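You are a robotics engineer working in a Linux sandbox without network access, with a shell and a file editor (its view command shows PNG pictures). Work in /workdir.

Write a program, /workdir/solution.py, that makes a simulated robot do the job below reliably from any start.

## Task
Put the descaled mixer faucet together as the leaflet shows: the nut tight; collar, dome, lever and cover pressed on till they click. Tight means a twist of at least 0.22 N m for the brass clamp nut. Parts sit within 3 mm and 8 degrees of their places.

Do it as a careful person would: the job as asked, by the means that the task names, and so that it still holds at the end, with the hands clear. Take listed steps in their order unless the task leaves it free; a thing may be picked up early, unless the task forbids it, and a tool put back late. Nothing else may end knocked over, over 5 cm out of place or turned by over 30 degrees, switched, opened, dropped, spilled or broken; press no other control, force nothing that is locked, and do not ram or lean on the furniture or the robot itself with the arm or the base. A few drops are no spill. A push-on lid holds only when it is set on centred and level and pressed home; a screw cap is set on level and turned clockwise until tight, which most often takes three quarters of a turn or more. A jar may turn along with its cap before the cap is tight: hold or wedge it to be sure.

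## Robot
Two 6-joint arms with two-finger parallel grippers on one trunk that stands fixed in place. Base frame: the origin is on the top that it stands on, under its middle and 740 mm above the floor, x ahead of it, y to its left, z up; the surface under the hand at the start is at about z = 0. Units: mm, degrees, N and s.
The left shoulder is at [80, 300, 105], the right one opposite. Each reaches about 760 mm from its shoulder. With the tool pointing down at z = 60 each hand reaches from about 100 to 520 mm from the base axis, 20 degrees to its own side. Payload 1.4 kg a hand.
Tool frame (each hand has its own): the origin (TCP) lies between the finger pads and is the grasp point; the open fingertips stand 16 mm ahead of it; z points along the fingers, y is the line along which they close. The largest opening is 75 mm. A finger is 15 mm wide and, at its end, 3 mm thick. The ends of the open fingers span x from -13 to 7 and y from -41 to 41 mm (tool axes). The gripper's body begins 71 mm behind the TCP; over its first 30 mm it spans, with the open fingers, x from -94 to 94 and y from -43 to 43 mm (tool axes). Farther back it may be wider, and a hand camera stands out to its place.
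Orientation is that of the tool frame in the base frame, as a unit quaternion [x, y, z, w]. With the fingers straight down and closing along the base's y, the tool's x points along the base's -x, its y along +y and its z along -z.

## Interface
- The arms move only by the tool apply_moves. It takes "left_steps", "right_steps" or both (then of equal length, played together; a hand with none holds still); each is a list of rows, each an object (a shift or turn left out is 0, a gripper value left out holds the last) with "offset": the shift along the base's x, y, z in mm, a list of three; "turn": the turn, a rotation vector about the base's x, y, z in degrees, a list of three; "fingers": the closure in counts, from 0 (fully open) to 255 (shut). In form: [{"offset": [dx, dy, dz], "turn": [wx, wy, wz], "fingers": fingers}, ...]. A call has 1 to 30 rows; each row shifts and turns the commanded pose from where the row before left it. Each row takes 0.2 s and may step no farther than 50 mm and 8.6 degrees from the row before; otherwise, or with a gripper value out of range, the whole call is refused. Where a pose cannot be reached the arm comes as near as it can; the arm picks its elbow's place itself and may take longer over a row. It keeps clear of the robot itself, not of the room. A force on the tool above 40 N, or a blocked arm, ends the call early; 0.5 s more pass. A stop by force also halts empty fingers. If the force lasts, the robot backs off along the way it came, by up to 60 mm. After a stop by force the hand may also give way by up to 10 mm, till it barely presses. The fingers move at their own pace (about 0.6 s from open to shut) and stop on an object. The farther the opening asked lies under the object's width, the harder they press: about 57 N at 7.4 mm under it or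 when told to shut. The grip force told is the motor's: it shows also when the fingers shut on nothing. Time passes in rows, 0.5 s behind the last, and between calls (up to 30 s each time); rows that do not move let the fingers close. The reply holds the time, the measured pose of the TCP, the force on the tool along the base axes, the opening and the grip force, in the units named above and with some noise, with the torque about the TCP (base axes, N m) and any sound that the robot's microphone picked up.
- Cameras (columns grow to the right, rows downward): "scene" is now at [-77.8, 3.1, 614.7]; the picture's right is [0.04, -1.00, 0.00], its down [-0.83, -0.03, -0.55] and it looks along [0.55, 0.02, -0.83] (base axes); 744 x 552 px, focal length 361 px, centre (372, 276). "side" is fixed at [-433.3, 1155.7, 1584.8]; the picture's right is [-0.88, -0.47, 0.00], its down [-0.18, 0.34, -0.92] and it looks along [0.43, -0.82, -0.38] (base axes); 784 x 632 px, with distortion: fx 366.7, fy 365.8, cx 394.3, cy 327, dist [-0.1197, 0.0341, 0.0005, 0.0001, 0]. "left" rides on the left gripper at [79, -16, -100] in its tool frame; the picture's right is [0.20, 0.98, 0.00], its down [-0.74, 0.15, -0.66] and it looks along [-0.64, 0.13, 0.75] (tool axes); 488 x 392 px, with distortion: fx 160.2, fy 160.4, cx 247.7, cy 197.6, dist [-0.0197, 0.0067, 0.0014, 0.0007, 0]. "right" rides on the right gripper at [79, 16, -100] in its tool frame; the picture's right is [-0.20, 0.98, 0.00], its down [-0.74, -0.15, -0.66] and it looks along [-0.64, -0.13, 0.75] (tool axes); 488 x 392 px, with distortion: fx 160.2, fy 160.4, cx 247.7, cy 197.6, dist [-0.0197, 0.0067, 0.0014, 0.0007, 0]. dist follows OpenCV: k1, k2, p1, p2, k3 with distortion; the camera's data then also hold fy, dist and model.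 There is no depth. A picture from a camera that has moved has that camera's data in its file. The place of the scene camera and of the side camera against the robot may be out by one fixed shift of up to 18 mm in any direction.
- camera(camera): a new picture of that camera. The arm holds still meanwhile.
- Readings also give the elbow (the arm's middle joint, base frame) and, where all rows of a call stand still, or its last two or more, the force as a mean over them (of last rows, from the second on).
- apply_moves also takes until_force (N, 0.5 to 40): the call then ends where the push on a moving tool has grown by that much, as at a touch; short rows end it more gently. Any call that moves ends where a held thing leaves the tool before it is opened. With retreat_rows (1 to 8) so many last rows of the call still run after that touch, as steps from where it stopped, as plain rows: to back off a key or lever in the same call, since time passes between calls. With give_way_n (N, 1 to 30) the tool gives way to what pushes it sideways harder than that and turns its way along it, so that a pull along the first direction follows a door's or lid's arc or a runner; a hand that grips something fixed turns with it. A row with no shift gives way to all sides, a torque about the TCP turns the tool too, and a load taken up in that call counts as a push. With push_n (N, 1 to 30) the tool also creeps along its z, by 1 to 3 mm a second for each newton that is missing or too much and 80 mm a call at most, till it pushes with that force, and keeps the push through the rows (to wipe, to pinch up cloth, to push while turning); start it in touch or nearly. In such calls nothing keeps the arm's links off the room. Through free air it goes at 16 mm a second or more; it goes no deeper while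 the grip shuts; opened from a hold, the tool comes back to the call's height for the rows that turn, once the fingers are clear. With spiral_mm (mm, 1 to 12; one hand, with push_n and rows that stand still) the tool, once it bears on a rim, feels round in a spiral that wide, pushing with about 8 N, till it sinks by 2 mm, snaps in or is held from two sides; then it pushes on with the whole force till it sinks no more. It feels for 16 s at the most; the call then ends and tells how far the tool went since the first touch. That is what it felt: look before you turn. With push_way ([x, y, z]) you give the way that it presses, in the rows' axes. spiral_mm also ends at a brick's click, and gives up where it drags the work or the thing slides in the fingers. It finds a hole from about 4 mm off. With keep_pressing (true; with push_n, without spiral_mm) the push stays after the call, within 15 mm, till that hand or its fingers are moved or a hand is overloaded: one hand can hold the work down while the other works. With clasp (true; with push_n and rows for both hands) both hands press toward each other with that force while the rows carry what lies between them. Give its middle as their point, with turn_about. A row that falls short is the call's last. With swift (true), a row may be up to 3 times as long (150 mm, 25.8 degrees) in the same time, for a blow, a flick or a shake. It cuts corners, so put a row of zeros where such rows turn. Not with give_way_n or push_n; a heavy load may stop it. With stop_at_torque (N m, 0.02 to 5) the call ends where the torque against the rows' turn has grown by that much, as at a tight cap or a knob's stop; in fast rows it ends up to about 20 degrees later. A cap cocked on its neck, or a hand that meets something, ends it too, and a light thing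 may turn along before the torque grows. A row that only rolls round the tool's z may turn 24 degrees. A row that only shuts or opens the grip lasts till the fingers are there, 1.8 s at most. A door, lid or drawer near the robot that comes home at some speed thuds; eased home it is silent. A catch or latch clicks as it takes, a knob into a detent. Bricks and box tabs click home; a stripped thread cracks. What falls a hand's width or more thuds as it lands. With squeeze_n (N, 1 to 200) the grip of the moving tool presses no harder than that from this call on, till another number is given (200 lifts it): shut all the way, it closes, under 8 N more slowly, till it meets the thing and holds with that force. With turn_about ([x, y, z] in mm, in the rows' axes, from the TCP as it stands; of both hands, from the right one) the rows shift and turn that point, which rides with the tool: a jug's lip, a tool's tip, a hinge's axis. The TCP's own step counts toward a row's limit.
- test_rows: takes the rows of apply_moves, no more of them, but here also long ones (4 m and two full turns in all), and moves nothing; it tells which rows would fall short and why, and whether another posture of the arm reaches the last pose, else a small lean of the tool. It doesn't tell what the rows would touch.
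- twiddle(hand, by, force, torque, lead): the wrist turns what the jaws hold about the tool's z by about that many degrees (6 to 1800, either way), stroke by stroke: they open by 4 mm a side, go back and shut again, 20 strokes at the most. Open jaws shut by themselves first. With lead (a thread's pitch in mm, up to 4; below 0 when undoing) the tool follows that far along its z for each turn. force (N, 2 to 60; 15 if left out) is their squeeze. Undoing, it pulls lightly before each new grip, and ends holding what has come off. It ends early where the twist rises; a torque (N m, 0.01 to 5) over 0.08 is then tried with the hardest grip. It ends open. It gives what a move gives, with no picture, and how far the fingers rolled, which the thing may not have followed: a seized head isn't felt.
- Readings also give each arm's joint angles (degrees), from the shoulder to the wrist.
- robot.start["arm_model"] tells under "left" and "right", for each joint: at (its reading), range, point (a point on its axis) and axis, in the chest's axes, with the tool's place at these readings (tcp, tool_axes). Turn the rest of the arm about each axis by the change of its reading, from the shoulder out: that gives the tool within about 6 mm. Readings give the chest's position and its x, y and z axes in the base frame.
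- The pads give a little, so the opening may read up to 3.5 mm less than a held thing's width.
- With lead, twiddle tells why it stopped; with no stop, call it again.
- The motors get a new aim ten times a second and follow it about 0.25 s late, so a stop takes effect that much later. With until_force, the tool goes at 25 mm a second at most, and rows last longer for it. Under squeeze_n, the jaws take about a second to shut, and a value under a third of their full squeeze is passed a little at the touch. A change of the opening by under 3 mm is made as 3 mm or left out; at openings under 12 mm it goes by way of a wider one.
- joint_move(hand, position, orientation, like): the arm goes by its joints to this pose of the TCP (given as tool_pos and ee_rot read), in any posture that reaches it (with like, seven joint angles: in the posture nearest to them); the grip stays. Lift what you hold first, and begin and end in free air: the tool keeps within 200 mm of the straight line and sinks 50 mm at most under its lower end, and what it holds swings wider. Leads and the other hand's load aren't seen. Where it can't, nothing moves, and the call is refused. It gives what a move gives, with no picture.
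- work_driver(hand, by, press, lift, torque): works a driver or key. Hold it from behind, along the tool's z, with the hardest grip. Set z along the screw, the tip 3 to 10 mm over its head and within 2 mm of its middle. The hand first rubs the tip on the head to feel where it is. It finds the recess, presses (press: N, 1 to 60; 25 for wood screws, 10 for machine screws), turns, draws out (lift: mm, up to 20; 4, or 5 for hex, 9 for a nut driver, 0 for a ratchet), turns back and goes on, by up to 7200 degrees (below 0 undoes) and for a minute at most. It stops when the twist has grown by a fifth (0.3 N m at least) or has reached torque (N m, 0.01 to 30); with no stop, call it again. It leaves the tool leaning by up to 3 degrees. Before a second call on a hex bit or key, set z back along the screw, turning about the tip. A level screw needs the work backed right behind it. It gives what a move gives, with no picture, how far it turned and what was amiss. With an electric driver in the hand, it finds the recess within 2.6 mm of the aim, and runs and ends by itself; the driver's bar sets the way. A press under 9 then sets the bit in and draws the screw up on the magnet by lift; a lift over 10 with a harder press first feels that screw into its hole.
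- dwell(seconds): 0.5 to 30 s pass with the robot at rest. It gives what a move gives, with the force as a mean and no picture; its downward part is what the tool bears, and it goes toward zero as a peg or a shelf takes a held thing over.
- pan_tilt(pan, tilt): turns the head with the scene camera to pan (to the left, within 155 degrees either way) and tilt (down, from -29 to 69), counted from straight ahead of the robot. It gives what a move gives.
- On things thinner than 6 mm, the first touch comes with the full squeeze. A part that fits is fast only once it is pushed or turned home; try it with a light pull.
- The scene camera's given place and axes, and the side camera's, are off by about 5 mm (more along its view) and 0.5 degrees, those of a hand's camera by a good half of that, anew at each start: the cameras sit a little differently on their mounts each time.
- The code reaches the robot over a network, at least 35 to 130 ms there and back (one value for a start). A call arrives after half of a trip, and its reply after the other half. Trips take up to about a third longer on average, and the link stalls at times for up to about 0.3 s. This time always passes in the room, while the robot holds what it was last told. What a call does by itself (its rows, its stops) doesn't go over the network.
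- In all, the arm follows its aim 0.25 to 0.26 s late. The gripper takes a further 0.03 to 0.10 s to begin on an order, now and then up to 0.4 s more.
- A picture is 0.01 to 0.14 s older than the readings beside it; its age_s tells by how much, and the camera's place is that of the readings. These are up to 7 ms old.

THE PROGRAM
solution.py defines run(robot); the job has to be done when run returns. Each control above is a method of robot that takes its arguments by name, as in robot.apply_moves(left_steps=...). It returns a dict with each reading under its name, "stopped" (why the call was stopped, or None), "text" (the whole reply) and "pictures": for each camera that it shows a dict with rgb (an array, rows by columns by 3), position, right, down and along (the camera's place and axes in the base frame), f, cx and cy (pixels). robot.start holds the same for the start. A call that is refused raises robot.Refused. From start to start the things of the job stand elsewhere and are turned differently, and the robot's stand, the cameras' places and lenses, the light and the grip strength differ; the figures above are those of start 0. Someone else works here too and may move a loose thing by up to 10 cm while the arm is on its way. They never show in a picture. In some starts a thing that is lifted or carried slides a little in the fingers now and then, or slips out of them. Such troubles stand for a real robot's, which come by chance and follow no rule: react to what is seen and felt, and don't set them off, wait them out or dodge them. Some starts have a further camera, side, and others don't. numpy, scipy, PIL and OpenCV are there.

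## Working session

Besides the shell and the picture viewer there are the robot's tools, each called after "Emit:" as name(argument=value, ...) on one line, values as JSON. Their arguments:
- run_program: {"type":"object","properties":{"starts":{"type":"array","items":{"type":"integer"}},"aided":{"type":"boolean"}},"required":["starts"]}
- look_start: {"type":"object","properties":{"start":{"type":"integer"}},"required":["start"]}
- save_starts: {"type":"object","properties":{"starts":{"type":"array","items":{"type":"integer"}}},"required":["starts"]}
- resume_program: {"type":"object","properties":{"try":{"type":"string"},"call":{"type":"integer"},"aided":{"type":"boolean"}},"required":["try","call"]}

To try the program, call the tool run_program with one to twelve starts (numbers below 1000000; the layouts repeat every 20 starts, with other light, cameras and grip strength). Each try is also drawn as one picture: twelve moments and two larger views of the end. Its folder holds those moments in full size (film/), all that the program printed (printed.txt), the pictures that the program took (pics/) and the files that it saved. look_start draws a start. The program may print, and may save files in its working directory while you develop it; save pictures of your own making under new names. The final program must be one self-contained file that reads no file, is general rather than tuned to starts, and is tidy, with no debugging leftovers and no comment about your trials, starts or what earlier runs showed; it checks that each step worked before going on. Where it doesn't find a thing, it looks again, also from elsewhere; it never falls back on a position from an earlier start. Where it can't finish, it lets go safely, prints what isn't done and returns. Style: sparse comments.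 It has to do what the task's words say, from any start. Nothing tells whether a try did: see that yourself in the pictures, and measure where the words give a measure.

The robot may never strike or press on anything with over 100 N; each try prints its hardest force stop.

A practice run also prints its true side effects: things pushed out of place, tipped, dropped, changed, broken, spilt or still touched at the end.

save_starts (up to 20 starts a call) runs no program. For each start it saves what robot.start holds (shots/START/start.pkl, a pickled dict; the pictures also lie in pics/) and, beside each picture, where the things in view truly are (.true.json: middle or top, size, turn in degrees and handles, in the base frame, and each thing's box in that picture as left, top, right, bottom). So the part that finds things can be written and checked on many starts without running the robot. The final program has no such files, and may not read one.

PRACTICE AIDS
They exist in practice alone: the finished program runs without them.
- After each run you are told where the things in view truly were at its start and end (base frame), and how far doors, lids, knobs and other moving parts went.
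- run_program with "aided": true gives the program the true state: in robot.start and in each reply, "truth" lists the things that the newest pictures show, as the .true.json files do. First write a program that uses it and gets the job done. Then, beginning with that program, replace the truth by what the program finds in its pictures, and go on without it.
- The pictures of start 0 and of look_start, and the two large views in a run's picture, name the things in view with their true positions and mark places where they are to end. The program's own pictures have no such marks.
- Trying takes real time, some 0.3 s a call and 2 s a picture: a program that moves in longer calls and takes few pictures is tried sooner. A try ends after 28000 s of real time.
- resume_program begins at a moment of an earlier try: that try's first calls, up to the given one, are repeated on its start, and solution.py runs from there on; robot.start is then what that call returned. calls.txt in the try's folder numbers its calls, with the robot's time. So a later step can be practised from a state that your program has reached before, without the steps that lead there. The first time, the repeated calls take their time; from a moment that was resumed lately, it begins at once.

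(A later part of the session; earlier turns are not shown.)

```bash
cd /workdir; cat src/d_seeing.py src/e_arm.py
```

```text
# ---------------------------------------------------------------- seeing

OPPONENT = np.array([[0.33, 0.33, 0.33], [0.7, 0, -0.7], [-0.6, 1.2, -0.6]])
# How far beside an outline its edges are sought in each round, in pixels.
FINE = (6, 4, 2.5, 2)
COARSE = (24, 12, 6, 3, 2)
# The share of an outline that meets edges by chance.
CHANCE = 0.25


class Thing:
    """A frame that hangs on a parent frame; six filter states tell how it may be off."""

    def __init__(self, world, name, shape=(), parent=None, T=np.eye(4), spread=(0, 0)):
        self.world, self.name, self.shape, self.parent, self.T = world, name, list(shape), parent, T
        self.states = world.enrol(self)
        self.present = True
        self.doubt(spread)

    def pose(self):
        return self.T if self.parent is None else self.parent.pose() @ self.T

    def own_twists(self):
        T = self.pose()
        turn = np.radians(T[:3, :3])
        return np.block([[T[:3, :3], np.cross(T[:3, 3], turn.T).T], [np.zeros((3, 3)), turn]])

    def twists(self):
        """How each state moves this frame: shift at the origin and turn, in the base axes."""
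        twists = np.zeros((6, len(self.world.cov))) if self.parent is None else self.parent.twists()
        twists[:, self.states] = self.own_twists()
        return twists

    def correct(self, step):
        self.T = self.T @ nudge(step)

    def doubt(self, spread):
        spread = np.repeat(spread, 6 // len(spread))
        self.world.cov[self.states, self.states] += np.diag(np.square(spread))

    def put(self, parent, pose, spread):
        self.parent, self.T, self.present = parent, pose if parent is None else inverse(parent.pose()) @ pose, True
        self.world.cov[self.states], self.world.cov[:, self.states] = 0, 0
        self.doubt(spread)

    def holds(self, points, margin):
        local = carry(inverse(self.pose()), points)
        return any(piece.solid and piece.holds(local, margin).any() for piece in self.shape)


def strength(fall, look):
    """How clearly a fall of colour across an edge suits the edge's look."""
    return np.where(look.any(-1), (fall * look).sum(-1), np.linalg.norm(fall @ OPPONENT.T, axis=-1))


def belief(g):
    g = np.maximum(g, 0) ** 2
    return g / (g + 0.08 ** 2)


class Shot:
    def __init__(self, picture, camera):
        self.camera, self.rgb, self.blurred, self.met = camera, picture["rgb"], {}, {}
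        self.f = np.array([picture["f"], picture.get("fy", picture["f"])])
        self.centre = np.array([picture["cx"], picture["cy"]]) - 0.5
        self.dist = np.array(picture.get("dist", [0] * 5), float)

    def project(self, points, camera):
        C = carry(inverse(camera), points)
        depth = np.maximum(C[..., 2], 1e-3)
        a, b = C[..., 0] / depth, C[..., 1] / depth
        k1, k2, p1, p2 = self.dist[:4]
        r2 = np.minimum(a * a + b * b, 6.0)
        radial = 1 + r2 * (k1 + k2 * r2)
        u = a * radial + 2 * p1 * a * b + p2 * (r2 + 2 * a * a)
        v = b * radial + 2 * p2 * a * b + p1 * (r2 + 2 * b * b)
        return np.stack([u, v], -1) * self.f + self.centre

    def shows(self, uv, margin=3):
        return ((uv > margin) & (uv < np.array(self.rgb.shape[1::-1]) - 1 - margin)).all(-1)

    def sample(self, uv, scale):
        if scale not in self.blurred:
            self.blurred[scale] = cv2.GaussianBlur(self.rgb.astype(np.float32), (0, 0), 0.6 * scale)
        where = np.clip(uv, -9, 9999).astype(np.float32)
        return cv2.remap(self.blurred[scale], where, None, cv2.INTER_LINEAR, borderMode=cv2.BORDER_REPLICATE)

    def trace(self, shape, T, camera, blockers, margin=3):
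        """The visible edges of a shape at T: points, pixels, outward normals in the picture, looks, pieces."""
        edges = edges_of(shape, carry(inverse(T), camera[:3, 3]))
        points = carry(T, edges[:, :3])
        keep = self.shows(self.project(points, camera), margin)
        for pieces, back in blockers:
            eye, local = carry(back, camera[:3, 3]), carry(back, points)
            for piece in pieces:
                if piece.solid and keep.any():
                    keep[keep] = ~piece.hides(eye, local[keep])
        edges, points = edges[keep], points[keep]
        uv = self.project(points, camera)
        along, outward = (self.project(points + 0.3 * edges[:, k:k + 3] @ T[:3, :3].T, camera) - uv for k in (3, 6))
        normal = unit(along)[:, ::-1] * [1, -1]
        return points, uv, normal * np.where((outward * normal).sum(1) < 0, -1, 1)[:, None], edges[:, 9:12], edges[:, 12]

    def steps(self, uv, normal, look, reach):
        """The three strongest colour steps along each normal: offsets and weights."""
        scale = max(1, reach / 6)
        s = np.arange(-reach / scale - 1.5, reach / scale + 1.6, 0.5)
        tangent = normal[:, ::-1] * [1, -1]
        line = uv[:, None] + scale * s[:, None] * normal[:, None]
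        colours = sum(self.sample(line + k * scale * tangent[:, None], scale) for k in (-1.2, 0, 1.2)) / 3
        g = strength((colours[:, :-3] - colours[:, 3:]) / (colours.mean((1, 2), keepdims=True) + 25), look[:, None])
        before, at, after = g[:, :-2], g[:, 1:-1], g[:, 2:]
        peak = np.where((at > before) & (at >= after) & (at > 0), at, 0)
        offset = scale * (s[2:-3] + 0.25 + 0.25 * (before - after) / np.minimum(before - 2 * at + after, -1e-6))
        best = np.argsort(-peak, axis=1)[:, :3]
        peak = np.take_along_axis(peak, best, 1)
        return np.where(peak > 0, np.take_along_axis(offset, best, 1), 0), belief(peak)

    def scan(self, shape, T, camera, shifts, scale):
        """The best score of a shape's outline over these shifts from T, and the pose that has it."""
        points, _, normal, look, _ = self.trace(shape, T, camera, [(shape, inverse(T))], -60)
        if len(points) < 12:
            return 0, T
        uv = self.project(points + shifts[:, None], camera)
        inner, outer = (self.sample(uv + k * scale * normal, scale) for k in (-0.8, 0.8))
        met = belief(0.7 * strength((inner - outer) / ((inner + outer).mean(-1, keepdims=True) / 2 + 25), look))
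        scores = ((met - CHANCE) * self.shows(uv)).sum(1)
        return scores.max(), frame(shifts[scores.argmax()]) @ T

    def search(self, shape, centre, span, pitch, yaws=(0,)):
        """Likely poses of a shape that stands within the span of the centre, the best first."""
        camera, tile, found = self.camera.pose(), 7 * pitch, []
        shifts, span = lattice(-tile, tile, -tile, tile, 0, 0, pitch), max(span - tile, 0)
        for place in lattice(-span, span, -span, span, 0, 0, 2 * tile) + centre:
            if self.shows(self.project(place, camera), -40):
                found += [self.scan(shape, upright(*place, yaw), camera, shifts, max(1, pitch / 3)) for yaw in yaws]
        return [pose for score, pose in sorted(found, key=lambda entry: -entry[0]) if score > 2]

    def best(self, shape, poses, shifts, count):
        camera = self.camera.pose()
        scans = [self.scan(shape, pose, camera, shifts, 1) for pose in poses]
        return [pose for _, pose in sorted(scans, key=lambda entry: -entry[0])[:count]]

    def reddest(self, shape, marks, poses):
        """The pose, if any, in which these marks on the shape lie on red."""
        camera, scores = self.camera.pose(), []
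        for pose in poses:
            eye = carry(inverse(pose), camera[:3, 3])
            hidden = np.any([piece.hides(eye, marks) for piece in shape if isinstance(piece, Tube)], 0)
            colours = self.sample(self.project(carry(pose, marks), camera)[None], 1)[0]
            scores.append(np.sum(np.maximum(colours @ RED / (colours.mean(1) + 25) - 0.3, 0) * ~hidden))
        return [poses[np.argmax(scores)]] if max(scores) > 0.2 else []


class World:
    SURPRISE = 40

    def __init__(self):
        self.things, self.cov = [], np.zeros((0, 0))

    def enrol(self, thing):
        self.things.append(thing)
        self.cov = np.pad(self.cov, (0, 6))
        return slice(len(self.cov) - 6, len(self.cov))

    def save(self):
        return self.cov.copy(), [(thing.parent, thing.T, thing.present) for thing in self.things]

    def restore(self, saved):
        self.cov = saved[0].copy()
        for thing, state in zip(self.things, saved[1]):
            thing.parent, thing.T, thing.present = state

    def blockers(self, shot):
        return [(t.shape, inverse(t.pose())) for t in self.things if t.present and t.shape and t is not shot.camera]

    def measure(self, shots, things, reach):
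        """Per thing in view: how the states move its edges, and where colour steps lie beside them."""
        for shot in shots:
            blockers, camera, sway = self.blockers(shot), shot.camera.pose(), shot.camera.twists()
            for thing in things:
                edges = shot.trace(thing.shape, thing.pose(), camera, blockers)
                # Edges that may look like anything mislead a wide search.
                points, uv, normal, look, pieces = (column[edges[3].any(1) | (reach < 10)] for column in edges)
                if len(points) >= 6:
                    pull = ((shot.project(points[:, None] + 0.1 * np.eye(3), camera) - uv[:, None]) * normal[:, None]).sum(2) / 0.1
                    rows = np.hstack([pull, np.cross(points, pull)]) @ (thing.twists() - sway)
                    # Blur swells or shrinks the whole outline, and each piece may differ a little from its model.
                    swell = (pieces[:, None] == np.unique(pieces)) * np.linalg.norm(pull, axis=1, keepdims=True)
                    yield (rows, *shot.steps(uv, normal, look, reach), 0.25 * np.c_[np.ones(len(uv)), swell])

    def apply(self, step):
        for thing in self.things:
            if step[thing.states].any():
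                thing.correct(step[thing.states])

    def fit(self, shots, things, reaches, start=0):
        """Updates the filter, beginning the start's step away from what it expects.

        Gives the share of the outlines that was met, their number of points, and how unlikely the change was.
        """
        n = len(self.cov)
        moved = np.zeros(n) + start
        self.apply(moved)
        for reach in reaches:
            found = list(self.measure(shots, things, reach))
            if not found:
                return 0, 0, 0
            rows, offsets, weights, swells = zip(*found)
            offsets, weights, swells = np.vstack(offsets), np.vstack(weights), block_diag(*swells)
            rows, prior = np.hstack([np.vstack(rows), swells]), block_diag(self.cov, np.eye(swells.shape[1]))
            used, past, step = rows.any(0), np.pad(moved, (0, swells.shape[1])), np.zeros(len(prior))
            H, P = rows[:, used], prior[np.ix_(used, used)]
            for width in np.geomspace(0.7 * reach, max(0.45, 0.2 * reach), 6):
                share = weights * np.exp(-0.5 * ((offsets - (rows @ step)[:, None]) / width) ** 2)
                share /= (share.sum(1, keepdims=True) + 0.15) * max(width, 1.0) ** 2
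                information = H.T @ (H * share.sum(1, keepdims=True))
                gain = np.linalg.inv(np.eye(len(P)) + information @ P)
                pull = gain @ (H.T @ (share * offsets).sum(1) + information @ past[used])
                step = prior[:, used] @ pull - past
            moved += step[:n]
            self.apply(step[:n])
        cov = (prior - prior[:, used] @ gain @ information @ prior[used])[:n, :n]
        self.cov = (cov + cov.T) / 2
        met = (weights * np.exp(-0.5 * ((offsets - (rows @ step)[:, None]) / 0.7) ** 2)).max(1)
        return met.sum() / max(len(met), 24), len(met), pull @ P @ pull

    def match(self, shots, things, floor, guesses=(), reaches=FINE, mover=None, anew=None, sure=0, allowed=lambda: True):
        """Fits from where the things are expected and from each guess at the mover's pose; keeps the best fit.

        With anew, its doubt, the mover may also have been moved there, if the share sure is met.
        Gives the share met, 0 if under the floor.
        """
        before, mover = self.save(), mover or things[0]
        best, trials = (0, 0, before), [(guess, reaches, anew) for guess in guesses if anew]
        if mover.present:
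            trials.append((mover.pose(), FINE, None))
            trials += [(guess, reaches, None) for guess in guesses if apart(guess, mover.pose())[0] < 25]
        for guess, rounds, doubt in trials:
            if doubt:
                mover.put(mover.parent, guess, doubt)
            start, shift = np.zeros(len(self.cov)), inverse(mover.pose()) @ guess
            start[mover.states] = np.r_[shift[:3, 3], rotvec(shift[:3, :3])]
            met, points, surprise = self.fit(shots, things, rounds, start)
            evidence = points * (met - CHANCE - (self.SURPRISE if doubt else surprise) / 400)
            if met >= (sure if doubt else floor) and surprise < self.SURPRISE and evidence > best[0] and allowed():
                best = (evidence, met, self.save())
            self.restore(before)
        self.restore(best[2])
        return best[1]

# ---------------------------------------------------------------- moving

JOINTS = [0, 1, 3, 4, 5, 6]
WRIST = 3
STIFFNESS = np.radians([80, 80, 80, 10, 10, 10])


class Linkage(Thing):
    """An arm's six joints; its states are the errors of their readings."""

    def __init__(self, world, model, chest):
        self.rest, self.range = np.array(model["at"])[JOINTS], np.array(model["range"])[JOINTS]
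        self.points, self.axes = np.array(model["point"])[JOINTS] + chest, unit(np.array(model["axis"])[JOINTS])
        self.end = frame(np.array(model["tcp"]) + chest, Rotation.from_matrix(np.array(model["tool_axes"]).T).as_matrix())
        self.q = self.rest
        root = Thing(world, "root", spread=(2, 2, 0.7, 0.1, 0.1, 0.1))
        super().__init__(world, "joints", parent=root, T=np.zeros(6), spread=(1.5, 0.9, 0.7, 2.8, 2.5, 2))

    def forward(self, q):
        """The tool's pose, and the tool's shift and turn for a degree of each joint."""
        T, axes, points = np.eye(4), [], []
        for axis, point, angle in zip(self.axes, self.points, q - self.rest):
            axes.append(T[:3, :3] @ axis)
            points.append(carry(T, point))
            turn = rot(axis * angle)
            T = T @ frame(point - turn @ point, turn)
        T = T @ self.end
        return T, np.vstack([np.radians(np.cross(axes, T[:3, 3] - np.array(points))).T, np.array(axes).T])

    def solve(self, T, q):
        for _ in range(30):
            at, jacobian = self.forward(q)
            miss = np.r_[T[:3, 3] - at[:3, 3], rotvec(T[:3, :3] @ at[:3, :3].T)]
            if abs(miss).max() < 0.005:
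                return q
            step = np.linalg.solve(jacobian.T @ jacobian + 1e-4 * np.eye(6), jacobian.T @ miss)
            q = q + step / max(1.0, abs(step).max() / 20)
        return None

    def margin(self, q):
        return -np.inf if q is None else np.minimum(q - self.range[:, 0], self.range[:, 1] - q).min()

    def pose(self):
        return self.parent.pose() @ self.forward(self.q + self.T)[0]

    def own_twists(self):
        T, jacobian = self.forward(self.q + self.T)
        turn = np.radians(jacobian[3:])
        return np.vstack([jacobian[:3] + np.cross(T[:3, 3], turn.T).T, turn])

    def correct(self, step):
        self.T = self.T + step


def viewpoint(picture):
    axes = np.array([picture["right"], picture["down"], picture["along"]]).T
    return frame(picture["position"], Rotation.from_matrix(axes).as_matrix())


class Arm:
    WOBBLE = np.array([0.7, 0.7, 0.7, 0.22, 0.22, 0.22])

    def __init__(self, robot, world, side):
        self.robot, self.world, self.side, self.sign = robot, world, side, 1 if side == "left" else -1
        self.links = Linkage(world, robot.start["arm_model"][side], np.array(robot.start["chest position"]))
        self.tool = Thing(world, "tool", parent=self.links, spread=self.WOBBLE)
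        self.palm = Thing(world, "palm", parent=self.tool, T=frame(PAD))
        self.home = leaning([290, 320 * self.sign, 210], 0, 20)
        self.read(robot.start)
        self.mount = inverse(self.links.pose()) @ viewpoint(robot.start["pictures"][side])
        self.camera = Thing(world, "camera", [Hull(box(-16, 16, -16, 16, -28, 2))], self.tool, self.mount, (2.6, 0.3))
        self.command, self.way, self.seen_from, self.clicked = self.links.q, np.zeros(6), self.links.pose(), False
        # Per joint: the bias and the half width of its dead band.
        self.play = np.c_[np.zeros(6), [0.5, 1.3, 1.15, 1.2, 0.75, 0.7]]
        self.play_cov = np.tile(np.diag([0.3, 0.05]), (6, 1, 1))

    def find_fingertips(self, shots):
        """Tells the camera's place on its mount from the open fingers, which alone are dark in all these pictures."""
        shot = Shot(dict(self.robot.start["pictures"][self.side], rgb=np.max([shot.rgb for shot in shots], 0)), self.camera)
        whole, ys = self.tool.shape, self.opening / 2 * np.array([1, -1])
        self.tool.shape = [finger(FINGERTIP, y, look=DARK, spacing=1.2, floor=-3) for y in ys]
        self.world.match([shot], [self.tool], 0.6, [self.pose()], (9, 5, 3, 2))
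        self.tool.shape = whole

    def read(self, reply):
        self.reply = reply
        told = {name: np.array(reply[f"{self.side}_{name}"])
                for name in ("tool_pos", "joint angles", "opening", "ft_force", "moment")}
        q = told["joint angles"][JOINTS]
        T, jacobian = self.links.forward(q)
        self.links.q = q + np.linalg.pinv(jacobian[:3]) @ (told["tool_pos"] - T[:3, 3])
        self.opening, self.force, self.moment = float(told["opening"]), told["ft_force"], told["moment"]
        ys = max(self.opening, 0.1) / 2 * np.array([1, -1])
        self.tool.shape = [finger(FINGER, y, swell=1.5) for y in ys] + [Hull(box(-85, 10, -50, 50, -160, -68))]

    def shoot(self):
        """A picture. What the joints' errors don't explain fades as the arm moves on."""
        picture = self.robot.camera(camera=self.side)["pictures"][self.side]
        q = self.links.solve(viewpoint(picture) @ inverse(self.mount), self.links.q)
        self.links.q = self.links.q if q is None else q
        distance, angle = apart(self.links.pose(), self.seen_from)
        kept, states = 0.97 * np.exp(-distance / 150 - angle / 40), self.tool.states
        self.tool.T = nudge(kept * np.r_[self.tool.T[:3, 3], rotvec(self.tool.T[:3, :3])])
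        self.world.cov[states] *= kept
        self.world.cov[:, states] *= kept
        self.tool.doubt(self.WOBBLE * np.sqrt(1 - kept ** 2))
        self.seen_from = self.links.pose()
        return Shot(picture, self.camera)

    def joints_for(self, pose):
        """The readings at which the tool truly has this pose, or None."""
        near = self.links.rest + [self.radial(pose[:3, 3]), 0, 0, -20, 0, 0]
        q = self.links.solve(inverse(self.links.parent.pose()) @ pose @ inverse(self.tool.T), near)
        return None if q is None else q - self.links.T

    def eased(self, pose):
        """The pose, leaned outward about the pads as far as keeps the wrist off its stop."""
        pads, axis = carry(pose, PAD), rot([0, 0, self.radial(pose[:3, 3])]) @ [0, -1, 0]
        for _ in range(8):
            q = self.joints_for(pose)
            lack = 12 if q is None else q[WRIST] + 3 - self.links.range[WRIST, 1]
            if lack < 0.3:
                break
            pose = frame(pads, rot(lack / 2.5 * axis)) @ frame(-pads) @ pose
        return pose

    def pose(self):
        return self.tool.pose()

    def radial(self, p):
        return bearing(np.asarray(p)[:2] - self.links.points[0, :2])

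    def room(self, *poses):
        """The least distance of a joint from its stop, over these poses."""
        return min(self.links.margin(self.joints_for(pose)) for pose in poses)

    def bulk(self, opening):
        """Points in the tool frame that fill the fingers, and the rest of the hand."""
        sections = np.array(FINGER)[::-1]
        fingers = []
        for z in np.linspace(15.5, -71, 9):
            x0, x1, depth = (np.interp(z, sections[:, 0], sections[:, k]) for k in (1, 2, 3))
            fingers += [lattice(x0, x1, s * opening / 2, s * (opening / 2 + depth), z, z) for s in (1, -1)]
        camera = carry(self.camera.T, lattice(-15, 15, -15, 15, -28, 2))
        stalk = np.linspace(self.camera.T[:3, 3], [-15, 0, -140], 9)
        return np.vstack(fingers), np.vstack([lattice(-95, 10, -46, 46, -101, -70), lattice(-76, -14, -31, 31, -200, -101), camera, stalk])

    def rows(self, commands):
        rows, before = [], self.links.forward(self.command)[0]
        for q in commands:
            T = self.links.forward(q)[0]
            rows.append((T[:3, 3] - before[:3, 3], rotvec(T[:3, :3] @ before[:3, :3].T)))
            before = T
        return rows

    def would_reach(self, poses):
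        path = [self.joints_for(self.eased(pose)) for pose in poses]
        if any(q is None for q in path):
            return False
        rows = [{"offset": list(shift), "turn": list(turn)} for shift, turn in self.rows(path)]
        return "every row is in reach" in self.robot.test_rows(**{self.side + "_steps": rows})["text"]

    def send(self, rows, **options):
        """Plays the rows. Gives whether they ran to their end."""
        for first in range(0, len(rows), 30):
            self.read(self.robot.apply_moves(**{self.side + "_steps": rows[first:first + 30]}, **options))
            for sound in re.findall("snap|click|pop", "".join(re.findall("heard:.*", self.reply["text"]))):
                self.clicked = sound != "pop"
            if self.reply["stopped"] or "out of reach" in self.reply["text"]:
                return False
        return True

    def command_joints(self, commands, rest=3, **options):
        rows = []
        for shift, turn in self.rows(commands):
            n = int(max(np.linalg.norm(shift) / 49, np.linalg.norm(turn) / 8.5)) + 1
            rows += [{"offset": list(shift / n), "turn": list(turn / n)}] * n
        finished = self.send(rows + [{}] * rest, **options)
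        self.command = np.array(commands[-1])
        if not finished:
            self.rebase()
        if "left the tool" in str(self.reply["stopped"]):
            raise Setback(f"the {self.side} hand lost what it held")
        return finished

    def rebase(self):
        """After a stop, the robot goes on from where the arm stands."""
        self.command, self.way = self.links.q, np.zeros(6)
        self.play[:, 0] = 0
        self.play_cov[:, 0, 0] += 1

    def follow(self, path, free=True, **options):
        """Takes the joints along the path, leading each by its dead band. Free moves teach the bands."""
        at, command, commands = self.links.q.copy(), self.command, []
        moved, travel = np.zeros(6, bool), abs(path[-1] - self.links.q).max()
        for q in path:
            moving = abs(q - at) > 0.06
            self.way, at = np.where(moving, np.sign(q - at), self.way), np.where(moving, q, at)
            command = np.where(moving, q + self.play[:, 0] + self.way * self.play[:, 1], command)
            commands.append(np.clip(command, *(self.links.range + [0.3, -0.3]).T))
            moved |= moving
        finished = self.command_joints(commands, **options)
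        if free and self.reply["stopped"]:
            raise Setback(f"the {self.side} hand met something")
        if free and finished:
            self.learn(at, moved & (command == commands[-1]), travel)
        return finished

    def learn(self, aim, moved, travel):
        self.play_cov[:, 0, 0] += 0.003 + min(0.2, (travel / 60) ** 2)
        self.play_cov[:, 1, 1] += 0.001 + min(0.05, (travel / 150) ** 2)
        if abs(aim - self.links.q).max() > 6:
            self.rebase()
            return
        for j in np.flatnonzero(moved):
            h, cov, miss = np.array([1, self.way[j]]), self.play_cov[j], aim[j] - self.links.q[j]
            cov[0, 0] += max(0, abs(miss) - 0.8) ** 2
            gain = cov @ h / (h @ cov @ h + 0.03)
            self.play[j] = np.clip(self.play[j] + gain * miss, [-5, 0.2], [5, 2.5])
            cov -= np.outer(gain, h @ cov)

    def line(self, poses, step):
        """Joint readings along straight lines through the poses."""
        path, start = [], self.pose()
        for end in poses:
            distance, angle = apart(start, end)
            for k in np.linspace(0, 1, int(max(distance / step, angle / min(6, step / 2))) + 2)[1:]:
                path.append(self.joints_for(self.eased(blend(start, end, k))))
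                if path[-1] is None:
                    raise Setback(f"the {self.side} hand can't get there")
            start = end
        return path

    def move(self, *poses, step=28, **options):
        return self.follow(self.line(poses, step), **options)

    def settle(self, pose, within=0.6, step=8):
        for _ in range(4):
            self.move(pose, step=step)
            if np.linalg.norm((carry(self.pose(), PAD) - carry(pose, PAD)) * [1, 1, 0.5]) < within:
                break

    def push(self, point, force, torque=0.0):
        """Presses straight down at the point, and twists, by winding up the joints' springs."""
        T, jacobian = self.links.forward(self.links.q + self.links.T)
        down = -force * UP
        moment = np.cross(point - self.pose()[:3, 3], down) / 1000 + torque * UP
        wind = (np.degrees(jacobian[:3].T @ down) / 1000 + jacobian[3:].T @ moment) / STIFFNESS
        self.way = np.clip(wind / 0.5, -1, 1)
        goal = np.clip(self.links.q + self.play[:, 0] + wind + self.way * self.play[:, 1], *(self.links.range + [0.3, -0.3]).T)
        return self.command_joints(np.linspace(self.command, goal, 4)[1:], rest=2)

    def grip(self, opening, squeeze=200):
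        self.send([{"fingers": float(np.clip(255 * (1 - opening / 75), 0, 255))}], squeeze_n=squeeze)
```

```bash
cd /workdir; cat src/f_scene.py; cat dev/z_dev.py dev/main1.py build.sh dev/lg.sh
```

```text
# ---------------------------------------------------------------- the scene

class Part(Thing):
    """Its parent is nothing while it lies about, then a palm, then the faucet's body."""

    def __init__(self, world, kind):
        super().__init__(world, kind.name, kind.shape(GREY))
        self.kind, self.astray, self.fast, self.done = kind, False, False, False
        self.gape = kind.width + 14 if kind.aside else min(75, kind.width + 28)
        eyes = np.array([(300.0, 200, 150), (-300, 200, -150), (0, -300, 20)])
        corners = [piece.corners[::3] for piece in self.shape if isinstance(piece, Hull)]
        self.cloud = np.vstack([edges_of(self.shape, eye)[::4, :3] for eye in eyes] + corners)

    def fills(self, opening):
        return -min(5, self.kind.width / 2) < opening - self.kind.width < 2.5

    def grasp(self, arm, heading, lean):
        at, kind = self.pose(), self.kind
        hold = kind.hold if abs(at[2, 3] - kind.lies) < 3 else max(kind.hold, 7.5)
        return at @ leaning([0, 0, hold], heading - bearing(at[:3, 0]), lean) @ frame([0, arm.sign * kind.aside, 0] - PAD)

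    def drooping(self, pose):
        """The pose in which it lies when it is off its prop."""
        edge = np.array([self.kind.width / 2, 0, 0])
        return pose @ frame(edge, rot([0, 13, 0])) @ frame(-edge)


class Scene:
    """Where everything is: finds things, and moves the hands freely among them."""

    def __init__(self, robot):
        self.robot, self.world = robot, World()
        self.arms = [Arm(robot, self.world, side) for side in ("right", "left")]
        self.body = Thing(self.world, "faucet body", body_shape())
        self.trays = {name: Thing(self.world, name + " tray", tray_shape(look))
                      for name, look in (("yellow", YELLOW), ("orange", ORANGE))}
        self.parts = [Part(self.world, kind) for kind in STEPS]
        self.props = {part: Thing(self.world, "prop", [Hull(box(*part.kind.prop), swell=-4)])
                      for part in self.parts if part.kind.prop}
        self.anchors = [self.body, *self.trays.values()]
        self.ground = [*self.trays.values(), *self.props.values()]
        for thing in [self.body] + self.ground + self.parts:
            thing.T, thing.present = upright(yaw=180), False

    def other(self, arm):
        return self.arms[arm is self.arms[0]]

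    def held(self, arm):
        return [part for part in self.parts if part.parent is arm.palm]

    def faucet(self):
        return [self.body] + [part for part in self.parts if part.parent is self.body]

    # Moving among things

    def clear(self, arm, pose, opening, margin, ignore=(), absent=(), berth=7):
        """Whether the hand, with what it holds, is free at this pose. The fingers may touch what is ignored."""
        away = [thing for each in (arm, *absent) for thing in (each.tool, each.camera)]
        fingers, hand = (carry(pose, points) for points in arm.bulk(opening))
        held, faucet = self.held(arm), self.faucet()
        near = np.vstack([fingers] + [carry(pose @ arm.palm.T @ part.T, part.cloud) for part in held])
        for thing in self.world.things:
            if thing.present and thing.shape and thing not in away + held:
                wide = berth if thing in faucet else 7
                if thing.holds(hand, max(margin, wide)) or thing not in ignore and thing.holds(near, max(margin, wide - 7)):
                    return False
        return hand[:, 2].min() > 12 + margin / 2

    def passable(self, arm, start, way, margin):
        ends, least = (start, way[-1]), min(1.5, arm.links.margin(arm.links.q) - 1)
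        for a, b in zip([start] + way, way):
            for k in np.linspace(0, 1, int(max(np.divide(apart(a, b), (20, 10)))) + 2)[1:]:
                pose = arm.eased(blend(a, b, k))
                free = min(apart(pose, end)[0] for end in ends)
                if arm.room(pose) < least or free > 12 and not self.clear(arm, pose, arm.opening, min(margin, 0.3 * free - 2)):
                    return False
        return True

    def travel(self, arm, goal):
        """Moves to the goal by the lowest free way. An idle hand that bars all ways steps aside."""
        start, other = arm.pose(), self.other(arm)
        ways = [[goal]]
        for height in np.arange(max(start[2, 3], goal[2, 3]), 310, 25):
            for shares in ((0, 1), (0.3, 1), (0, 0.7), (0.3, 0.7), (0.5,)):
                vias = [blend(start, goal, k) for k in shares]
                ways.append([raised(via, height - via[2, 3]) for via in vias] + [goal])
        movable = not self.held(other) and min(apart(other.pose(), other.home)[0], apart(goal, arm.home)[0]) > 30
        for margin, way in product((18,) if movable else (18, 11, 6), ways):
            if self.passable(arm, start, way, margin) and arm.would_reach(way):
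                return arm.move(*way)
        if not movable:
            raise Setback(f"the {arm.side} hand finds no free way")
        self.withdraw(other)
        return self.travel(arm, goal)

    def withdraw(self, arm):
        if apart(arm.pose(), arm.home)[0] > 25:
            self.travel(arm, arm.home)

    # Finding things

    def look(self, arm, anchors):
        """A picture, in which the anchors fix the camera's pose."""
        shot = arm.shoot()
        for thing in anchors:
            shot.met[thing] = thing.present and self.world.match([shot], self.loaded(thing), 0.54)
            if thing.present and not shot.met[thing]:
                arm.tool.doubt(2.5 * arm.WOBBLE * self.in_view(shot, thing, thing.pose()))
                shot.met[thing] = self.locate_anchor(shot, thing, thing.pose()[:2, 3], 120)
        return shot

    def in_view(self, shot, anchor, pose):
        return shot.shows(shot.project(carry(pose, UP * (90 if anchor is self.body else 0)), shot.camera.pose()), 40)

    def loaded(self, anchor):
        return [anchor] + [part for part in self.parts if part.done and part.parent is anchor]

    def locate(self, shot, thing, centre, span):
        """Searches one picture for the thing. Gives the share of its outline that was met, or 0."""
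        return (self.locate_part if isinstance(thing, Part) else self.locate_anchor)(shot, thing, centre, span)

    def locate_anchor(self, shot, thing, centre, span):
        poses = shot.search(thing.shape, [*centre, 0], span, 12, bearing(thing.pose()[:3, 0]) + np.arange(-90, 90, 10))
        poses = [pose for pose in [thing.pose()] * thing.present + poses if self.in_view(shot, thing, pose)][:4]
        things = self.loaded(thing)
        if not poses:
            return 0
        return self.world.match([shot], things, 0.4 if things[1:] else 0.5, poses, COARSE,
                                anew=(30, 30, 0.1, 0.03, 0.03, 10), sure=0.5)

    def locate_part(self, shot, part, centre, span):
        def vacant(pose):
            others = [other.pose() for other in self.parts if other.present and other is not part]
            return np.hypot(*(pose - self.body.pose())[:2, 3]) > 35 and all(apart(pose, other)[0] > 28 for other in others)

        kind, yaw, guesses = part.kind, bearing(part.pose()[:3, 0]), []
        hub = [piece for piece in part.shape if isinstance(piece, Tube) or isinstance(piece, Rim) and piece.r > 5]
        for level in (kind.lies, SLAB) if part.astray else (kind.lies,):
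            for pose in [pose for pose in shot.search(hub, [*centre, level], span, 3, [yaw]) if vacant(pose)][:3]:
                turns = [pose @ upright(yaw=turn) for turn in range(0, 360, 4)]
                if kind.fix == "key":
                    poses = shot.reddest(part.shape, RIB, turns)
                else:
                    poses = shot.best(part.shape, turns, lattice(-2, 2, -2, 2, 0, 0, 2), 1) if kind.prop else [pose]
                guesses += [rest for pose in poses for rest in self.rests(part, pose, shot.camera.pose()[:3, 3])]
        return self.world.match([shot], [part], 0.12 + kind.shows / 2, guesses, anew=(8, 8, 0.3, 0.2, 0.2, 8),
                                sure=kind.shows, allowed=lambda: vacant(part.pose()))

    def floor(self, point):
        for thing, half, height in [(self.body, (70, 100), SLAB)] + [(tray, (135, 120), TRAY) for tray in self.trays.values()]:
            if thing.present and (abs(carry(inverse(thing.pose()), point)[:2]) < half).all():
                return height
        return 0

    def rests(self, part, pose, eye):
        """The ways in which a part can lie that is seen like this from the eye."""
        if not part.astray:
            return [pose]
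        floor, ray = self.floor(pose[:3, 3]), (pose[:3, 3] - eye) / (pose[2, 3] - eye[2])
        poses = [frame((z - pose[2, 3]) * ray) @ pose for z in ({floor, part.kind.lies} if floor == TRAY else {floor})]
        return poses + [part.drooping(pose) for pose in poses if part.kind.prop]

    def go_and_see(self, arm, point, swings=(0, 30, -30, 60, -60)):
        """Brings the hand's camera over the point. Gives whether it could."""
        for swing in swings:
            for lean in (6, 16, 26, 36):
                heading = arm.radial(point) + swing
                pose = leaning(carry(upright(*point, 0, heading), [25 - 4.8 * lean, 0, 195]), heading, lean)
                if arm.room(pose) > 3 and self.clear(arm, pose, 75, 12) and arm.would_reach([pose]):
                    self.travel(arm, pose)
                    return True
        return False

    def find(self, things, centre, span, rounds=3):
        """Looks around the centre, from ever other places, until all the things are seen."""
        for swings in ((0, 30, -30, 60, -60), (45, 70), (-45, -70))[:rounds]:
            for offset in ((0, 0), (0, -0.55), (0, 0.55), (0.45, 0), (-0.45, 0)):
                point = centre + span * np.array(offset)
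                arm = self.arms[int(point[1] > 0)]
                if self.go_and_see(arm, point, swings):
                    shot = self.look(arm, [anchor for anchor in self.anchors if anchor not in things])
                    for thing in things:
                        shot.met[thing] = self.locate(shot, thing, centre, span)
                    note("find", None, [shot], joints=arm.links.T)
                    things = [thing for thing in things if not shot.met[thing]]
                    if not things:
                        return
        raise Setback(f"the {things[0].name} is nowhere to be seen")

    def survey(self):
        ahead, shots = np.array([330.0, 0.0]), {}
        for arm in self.arms:
            arm.move(leaning(arm.pose()[:3, 3] + [-20, 0, 70], heading_of(arm.pose()), 16))
            shots[arm] = [Shot(self.robot.start["pictures"][arm.side], arm.camera), arm.shoot()]
        self.find([self.body], ahead, 300)
        for arm in self.arms:
            self.go_and_see(arm, self.body.pose()[:2, 3] + [0, 70 * arm.sign])
            shots[arm].append(self.look(arm, [self.body]))
            arm.find_fingertips(shots[arm])
            note("tie", None, shots[arm][-1:], joints=arm.links.T, mount=arm.camera.T[:3, 3] - arm.mount[:3, 3])
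        for (name, tray), arm in zip(self.trays.items(), self.arms):
            self.find([tray], ahead + [0, 290 * arm.sign], 350)
            parts = [part for part in self.parts if part.kind.tray == name]
            for part in parts:
                part.T = upright(*tray.pose()[:2, 3], yaw=180)
            with suppress(Setback):
                self.find(parts, tray.pose()[:2, 3], 170, 1)
        for part, prop in self.props.items():
            if part.present:
                prop.put(self.trays[part.kind.tray], part.pose(), (0, 0))


# ================= development only
import pickle, time, traceback, os
np.set_printoptions(precision=1, suppress=True, linewidth=220)
DEV = dict(n=0, job=None, log=None, truth={}, calls=[], t0=time.time())
def truth_pose(t):
    n=t['name']; T=upright(t['centre'][0],t['centre'][1],t['foot_top_z'][0],t['yaw']-90)
    return T@upright({'swivel spout':-70.5,'mixer lever':-33,'blue mixer cartridge':-1.5}.get(n,0))
class Recorder:
    def __init__(s, robot): s._r=robot; s.start=robot.start; s.Refused=robot.Refused; s.note(robot.start)
    def note(s, r):
        if r.get('truth'):
            for n in {t['name'] for t in r['truth']}:
                new=[t for t in r['truth'] if t['name']==n]; old=DEV['truth'].get(n,[])
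                if 'ring' in n and len(new)==1 and old: old=sorted(old,key=lambda t:np.linalg.norm(np.subtract(t['centre'],new[0]['centre'])))[-1:]; new+=[t for t in old if t['centre']!=new[0]['centre']]
                DEV['truth'][n]=new
    def __getattr__(s, name):
        def call(**kw):
            r=getattr(s._r,name)(**kw); s.note(r)
            DEV['calls'].append((name,kw,{k:(v if k!='pictures' else {c:dict(p,rgb=cv2.imencode('.png',p['rgb'])[1]) for c,p in v.items() if name=='camera'}) for k,v in r.items()}))
            if name not in('test_rows','camera'):
                extra=[l for l in r['text'].split('\n') if l.strip() and 'joints allow' not in l and not l.startswith(('left_','right_','chest','head pan','time','stops so far'))]
                if r.get('stopped') or extra: say('   ',name,'stopped:',r.get('stopped'),'|',' '.join(extra)[:260])
            return r
        return call
def say(*a): print(*a,file=DEV['log'],flush=True)
def overlay(shot,things,sc=2):
    w=shot.camera.world; B=w.blockers(shot); im=(255*(shot.rgb/255.)**.8).astype(np.uint8); C=shot.camera.pose()
    im=cv2.resize(im,None,fx=sc,fy=sc,interpolation=cv2.INTER_CUBIC)
    for t in things:
        for u in np.round((shot.trace(t.shape,t.pose(),C,B)[1]+.5)*sc-.5).astype(int): im[u[1],u[0]]=(255,0,255) if t.parent is None else (0,255,255)
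    return im[::-1,::-1]
def true_of(thing):
    ts=[t for n,l in DEV['truth'].items() if thing.name in n for t in l]
    return min(ts,key=lambda t:np.linalg.norm(truth_pose(t)[:3,3]-thing.pose()[:3,3])) if ts else None
def short(n): return {'white glide ring':'WR','black seal ring':'BR','faucet body':'body'}.get(n,n[:4])
def note(tag,part=None,shots=None,**kw):
    job=DEV['job']; s=f"[{DEV.get('base',0)+len(DEV['calls'])}] {tag}"
    if part is not None:
        near=job.body.present and np.hypot(*job.standing(part)[:2,3])<40
        T=job.standing(part) if near else part.pose(); s+=f" {short(part.name)} {'on' if near else 'at'} {T[:3,3]} t{tilt(T):.1f} y{bearing(T[:3,0]):.1f}"
        if part.parent is not None and part.parent.name=='palm' and shots:
            x=inverse(frame(PAD))@part.parent.T; s+=f" palm {x[:3,3].round().astype(int)}{rotvec(x[:3,:3]).round().astype(int)}"
        t=true_of(part)
        if t and shots:
            P=truth_pose(t)
            if near and 'faucet body' in DEV['truth']: P=inverse(truth_pose(DEV['truth']['faucet body'][0]))@P
            s+=f" TRUE {P[:3,3].round().astype(int)} t{t['tilt']} y{bearing(P[:3,0]):.0f}"
    if shots:
        for x in shots:
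            s+=' |'
            for t,v in getattr(x,'met',{}).items():
                if v or t is part or t is job.body: s+=f" {short(t.name)}{v:.2f}".replace('0.','.')
                if part is None and v and true_of(t):
                    P=truth_pose(true_of(t)); d=np.r_[t.pose()[:3,3]-P[:3,3],wrap(bearing(t.pose()[:3,0])-bearing(P[:3,0]))].round().astype(int)
                    s+='('+','.join(map(str,d[:3 if hasattr(t,'kind') and t.kind.turn is None else 4]))+')'
        DEV['n']+=1; s+=f" #{DEV['n']}"
        cv2.imwrite(f"v{DEV['n']:03d}.jpg",np.hstack([overlay(x,[t for t in job.world.things if t.present and t.shape and t.name not in('tool','camera','prop')]) for x in shots])[:,:,::-1],[1,92])
    say(s,*[f"{k}={np.round(v,2 if abs(np.asarray(v)).max()<1 else 1) if not isinstance(v,str) else v}" for k,v in kw.items()])
def checkpoint(job,name):
    w=job.world; ix={id(t):k for k,t in enumerate(w.things)}
    plain=lambda o:{k:v for k,v in vars(o).items() if isinstance(v,(np.ndarray,float,int,bool,str)) and k not in('cloud','gape')}
    st=dict(cov=w.cov,things=[(None if t.parent is None else ix[id(t.parent)],plain(t)) for t in w.things],arms=[plain(a) for a in job.arms],job=(job.arms.index(job.worker),job.heading,job.lean,job.taken),start=DEV['start'],truth=DEV['truth'])
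    pickle.dump(st,open(f"ck_{name}.pkl",'wb')); say('CHECKPOINT',name,'call',DEV.get('base',0)+len(DEV['calls']),'cpu',round(time.process_time()))
def resume(robot,path):
    st=pickle.load(open('/workdir/runs/'+path,'rb')); DEV['start']=robot.start=st['start']; DEV['truth']=st['truth']; job=DEV['job']=Job(robot); w=job.world; w.cov=st['cov']
    for t,(p,d) in zip(w.things,st['things']): vars(t).update(d); t.parent=None if p is None else w.things[p]
    r=robot.dwell(seconds=0.5); k,job.heading,job.lean,job.taken=st['job']; job.worker=job.arms[k]
    for a,d in zip(job.arms,st['arms']): vars(a).update(d); a.read(r)
    for p in job.parts:
        if p.parent is not None: p.shape=p.kind.shape()
    return job
def run(robot):
    DEV['log']=open('log.txt','w'); rec=Recorder(robot)
    try:
        DEV['start']=dict(robot.start); RES=globals().get('RESUME')
        if RES: DEV['base']=RES[1]
        job=DEV['job']=resume(rec,RES[0]) if RES else Job(rec); main(job)
    except Exception:
        say(traceback.format_exc()); print(traceback.format_exc()[-150:])
    say('wall',round(time.time()-DEV['t0']),'cpu',round(time.process_time()))
    pickle.dump((DEV['start'],DEV['calls']),open('calls.pkl','wb'))
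def main(job): job.work()
#!/bin/bash
cd /workdir; cat src/[a-y]_*.py dev/z_dev.py dev/${1:-main1}.py > solution.py; python -m py_compile solution.py
#!/bin/bash
# lg.sh RUN [from-pattern] [lines] [width]
cd /workdir/runs; grep -v '^  File\|^    [a-z~]*[ (=.].*[)]$\|^ *[~^]*$\|^Traceback\|job=DEV' $1/log.txt | sed -n "/${2:-.}/,\$p" | head -${3:-40} | sed 's/\[ */[/g; s/  */ /g; s/ \]/]/g; s/ opening=/ o/; s/apply_moves stopped: None | //; s/hand out of reach, approached as far as the arm can/OOR/; s/(the readings.*//; s/; the commanded.*//; s/palm /p/; s/TRUE /T/; s/ | body/ b/g' | cut -c1-${4:-210}
```

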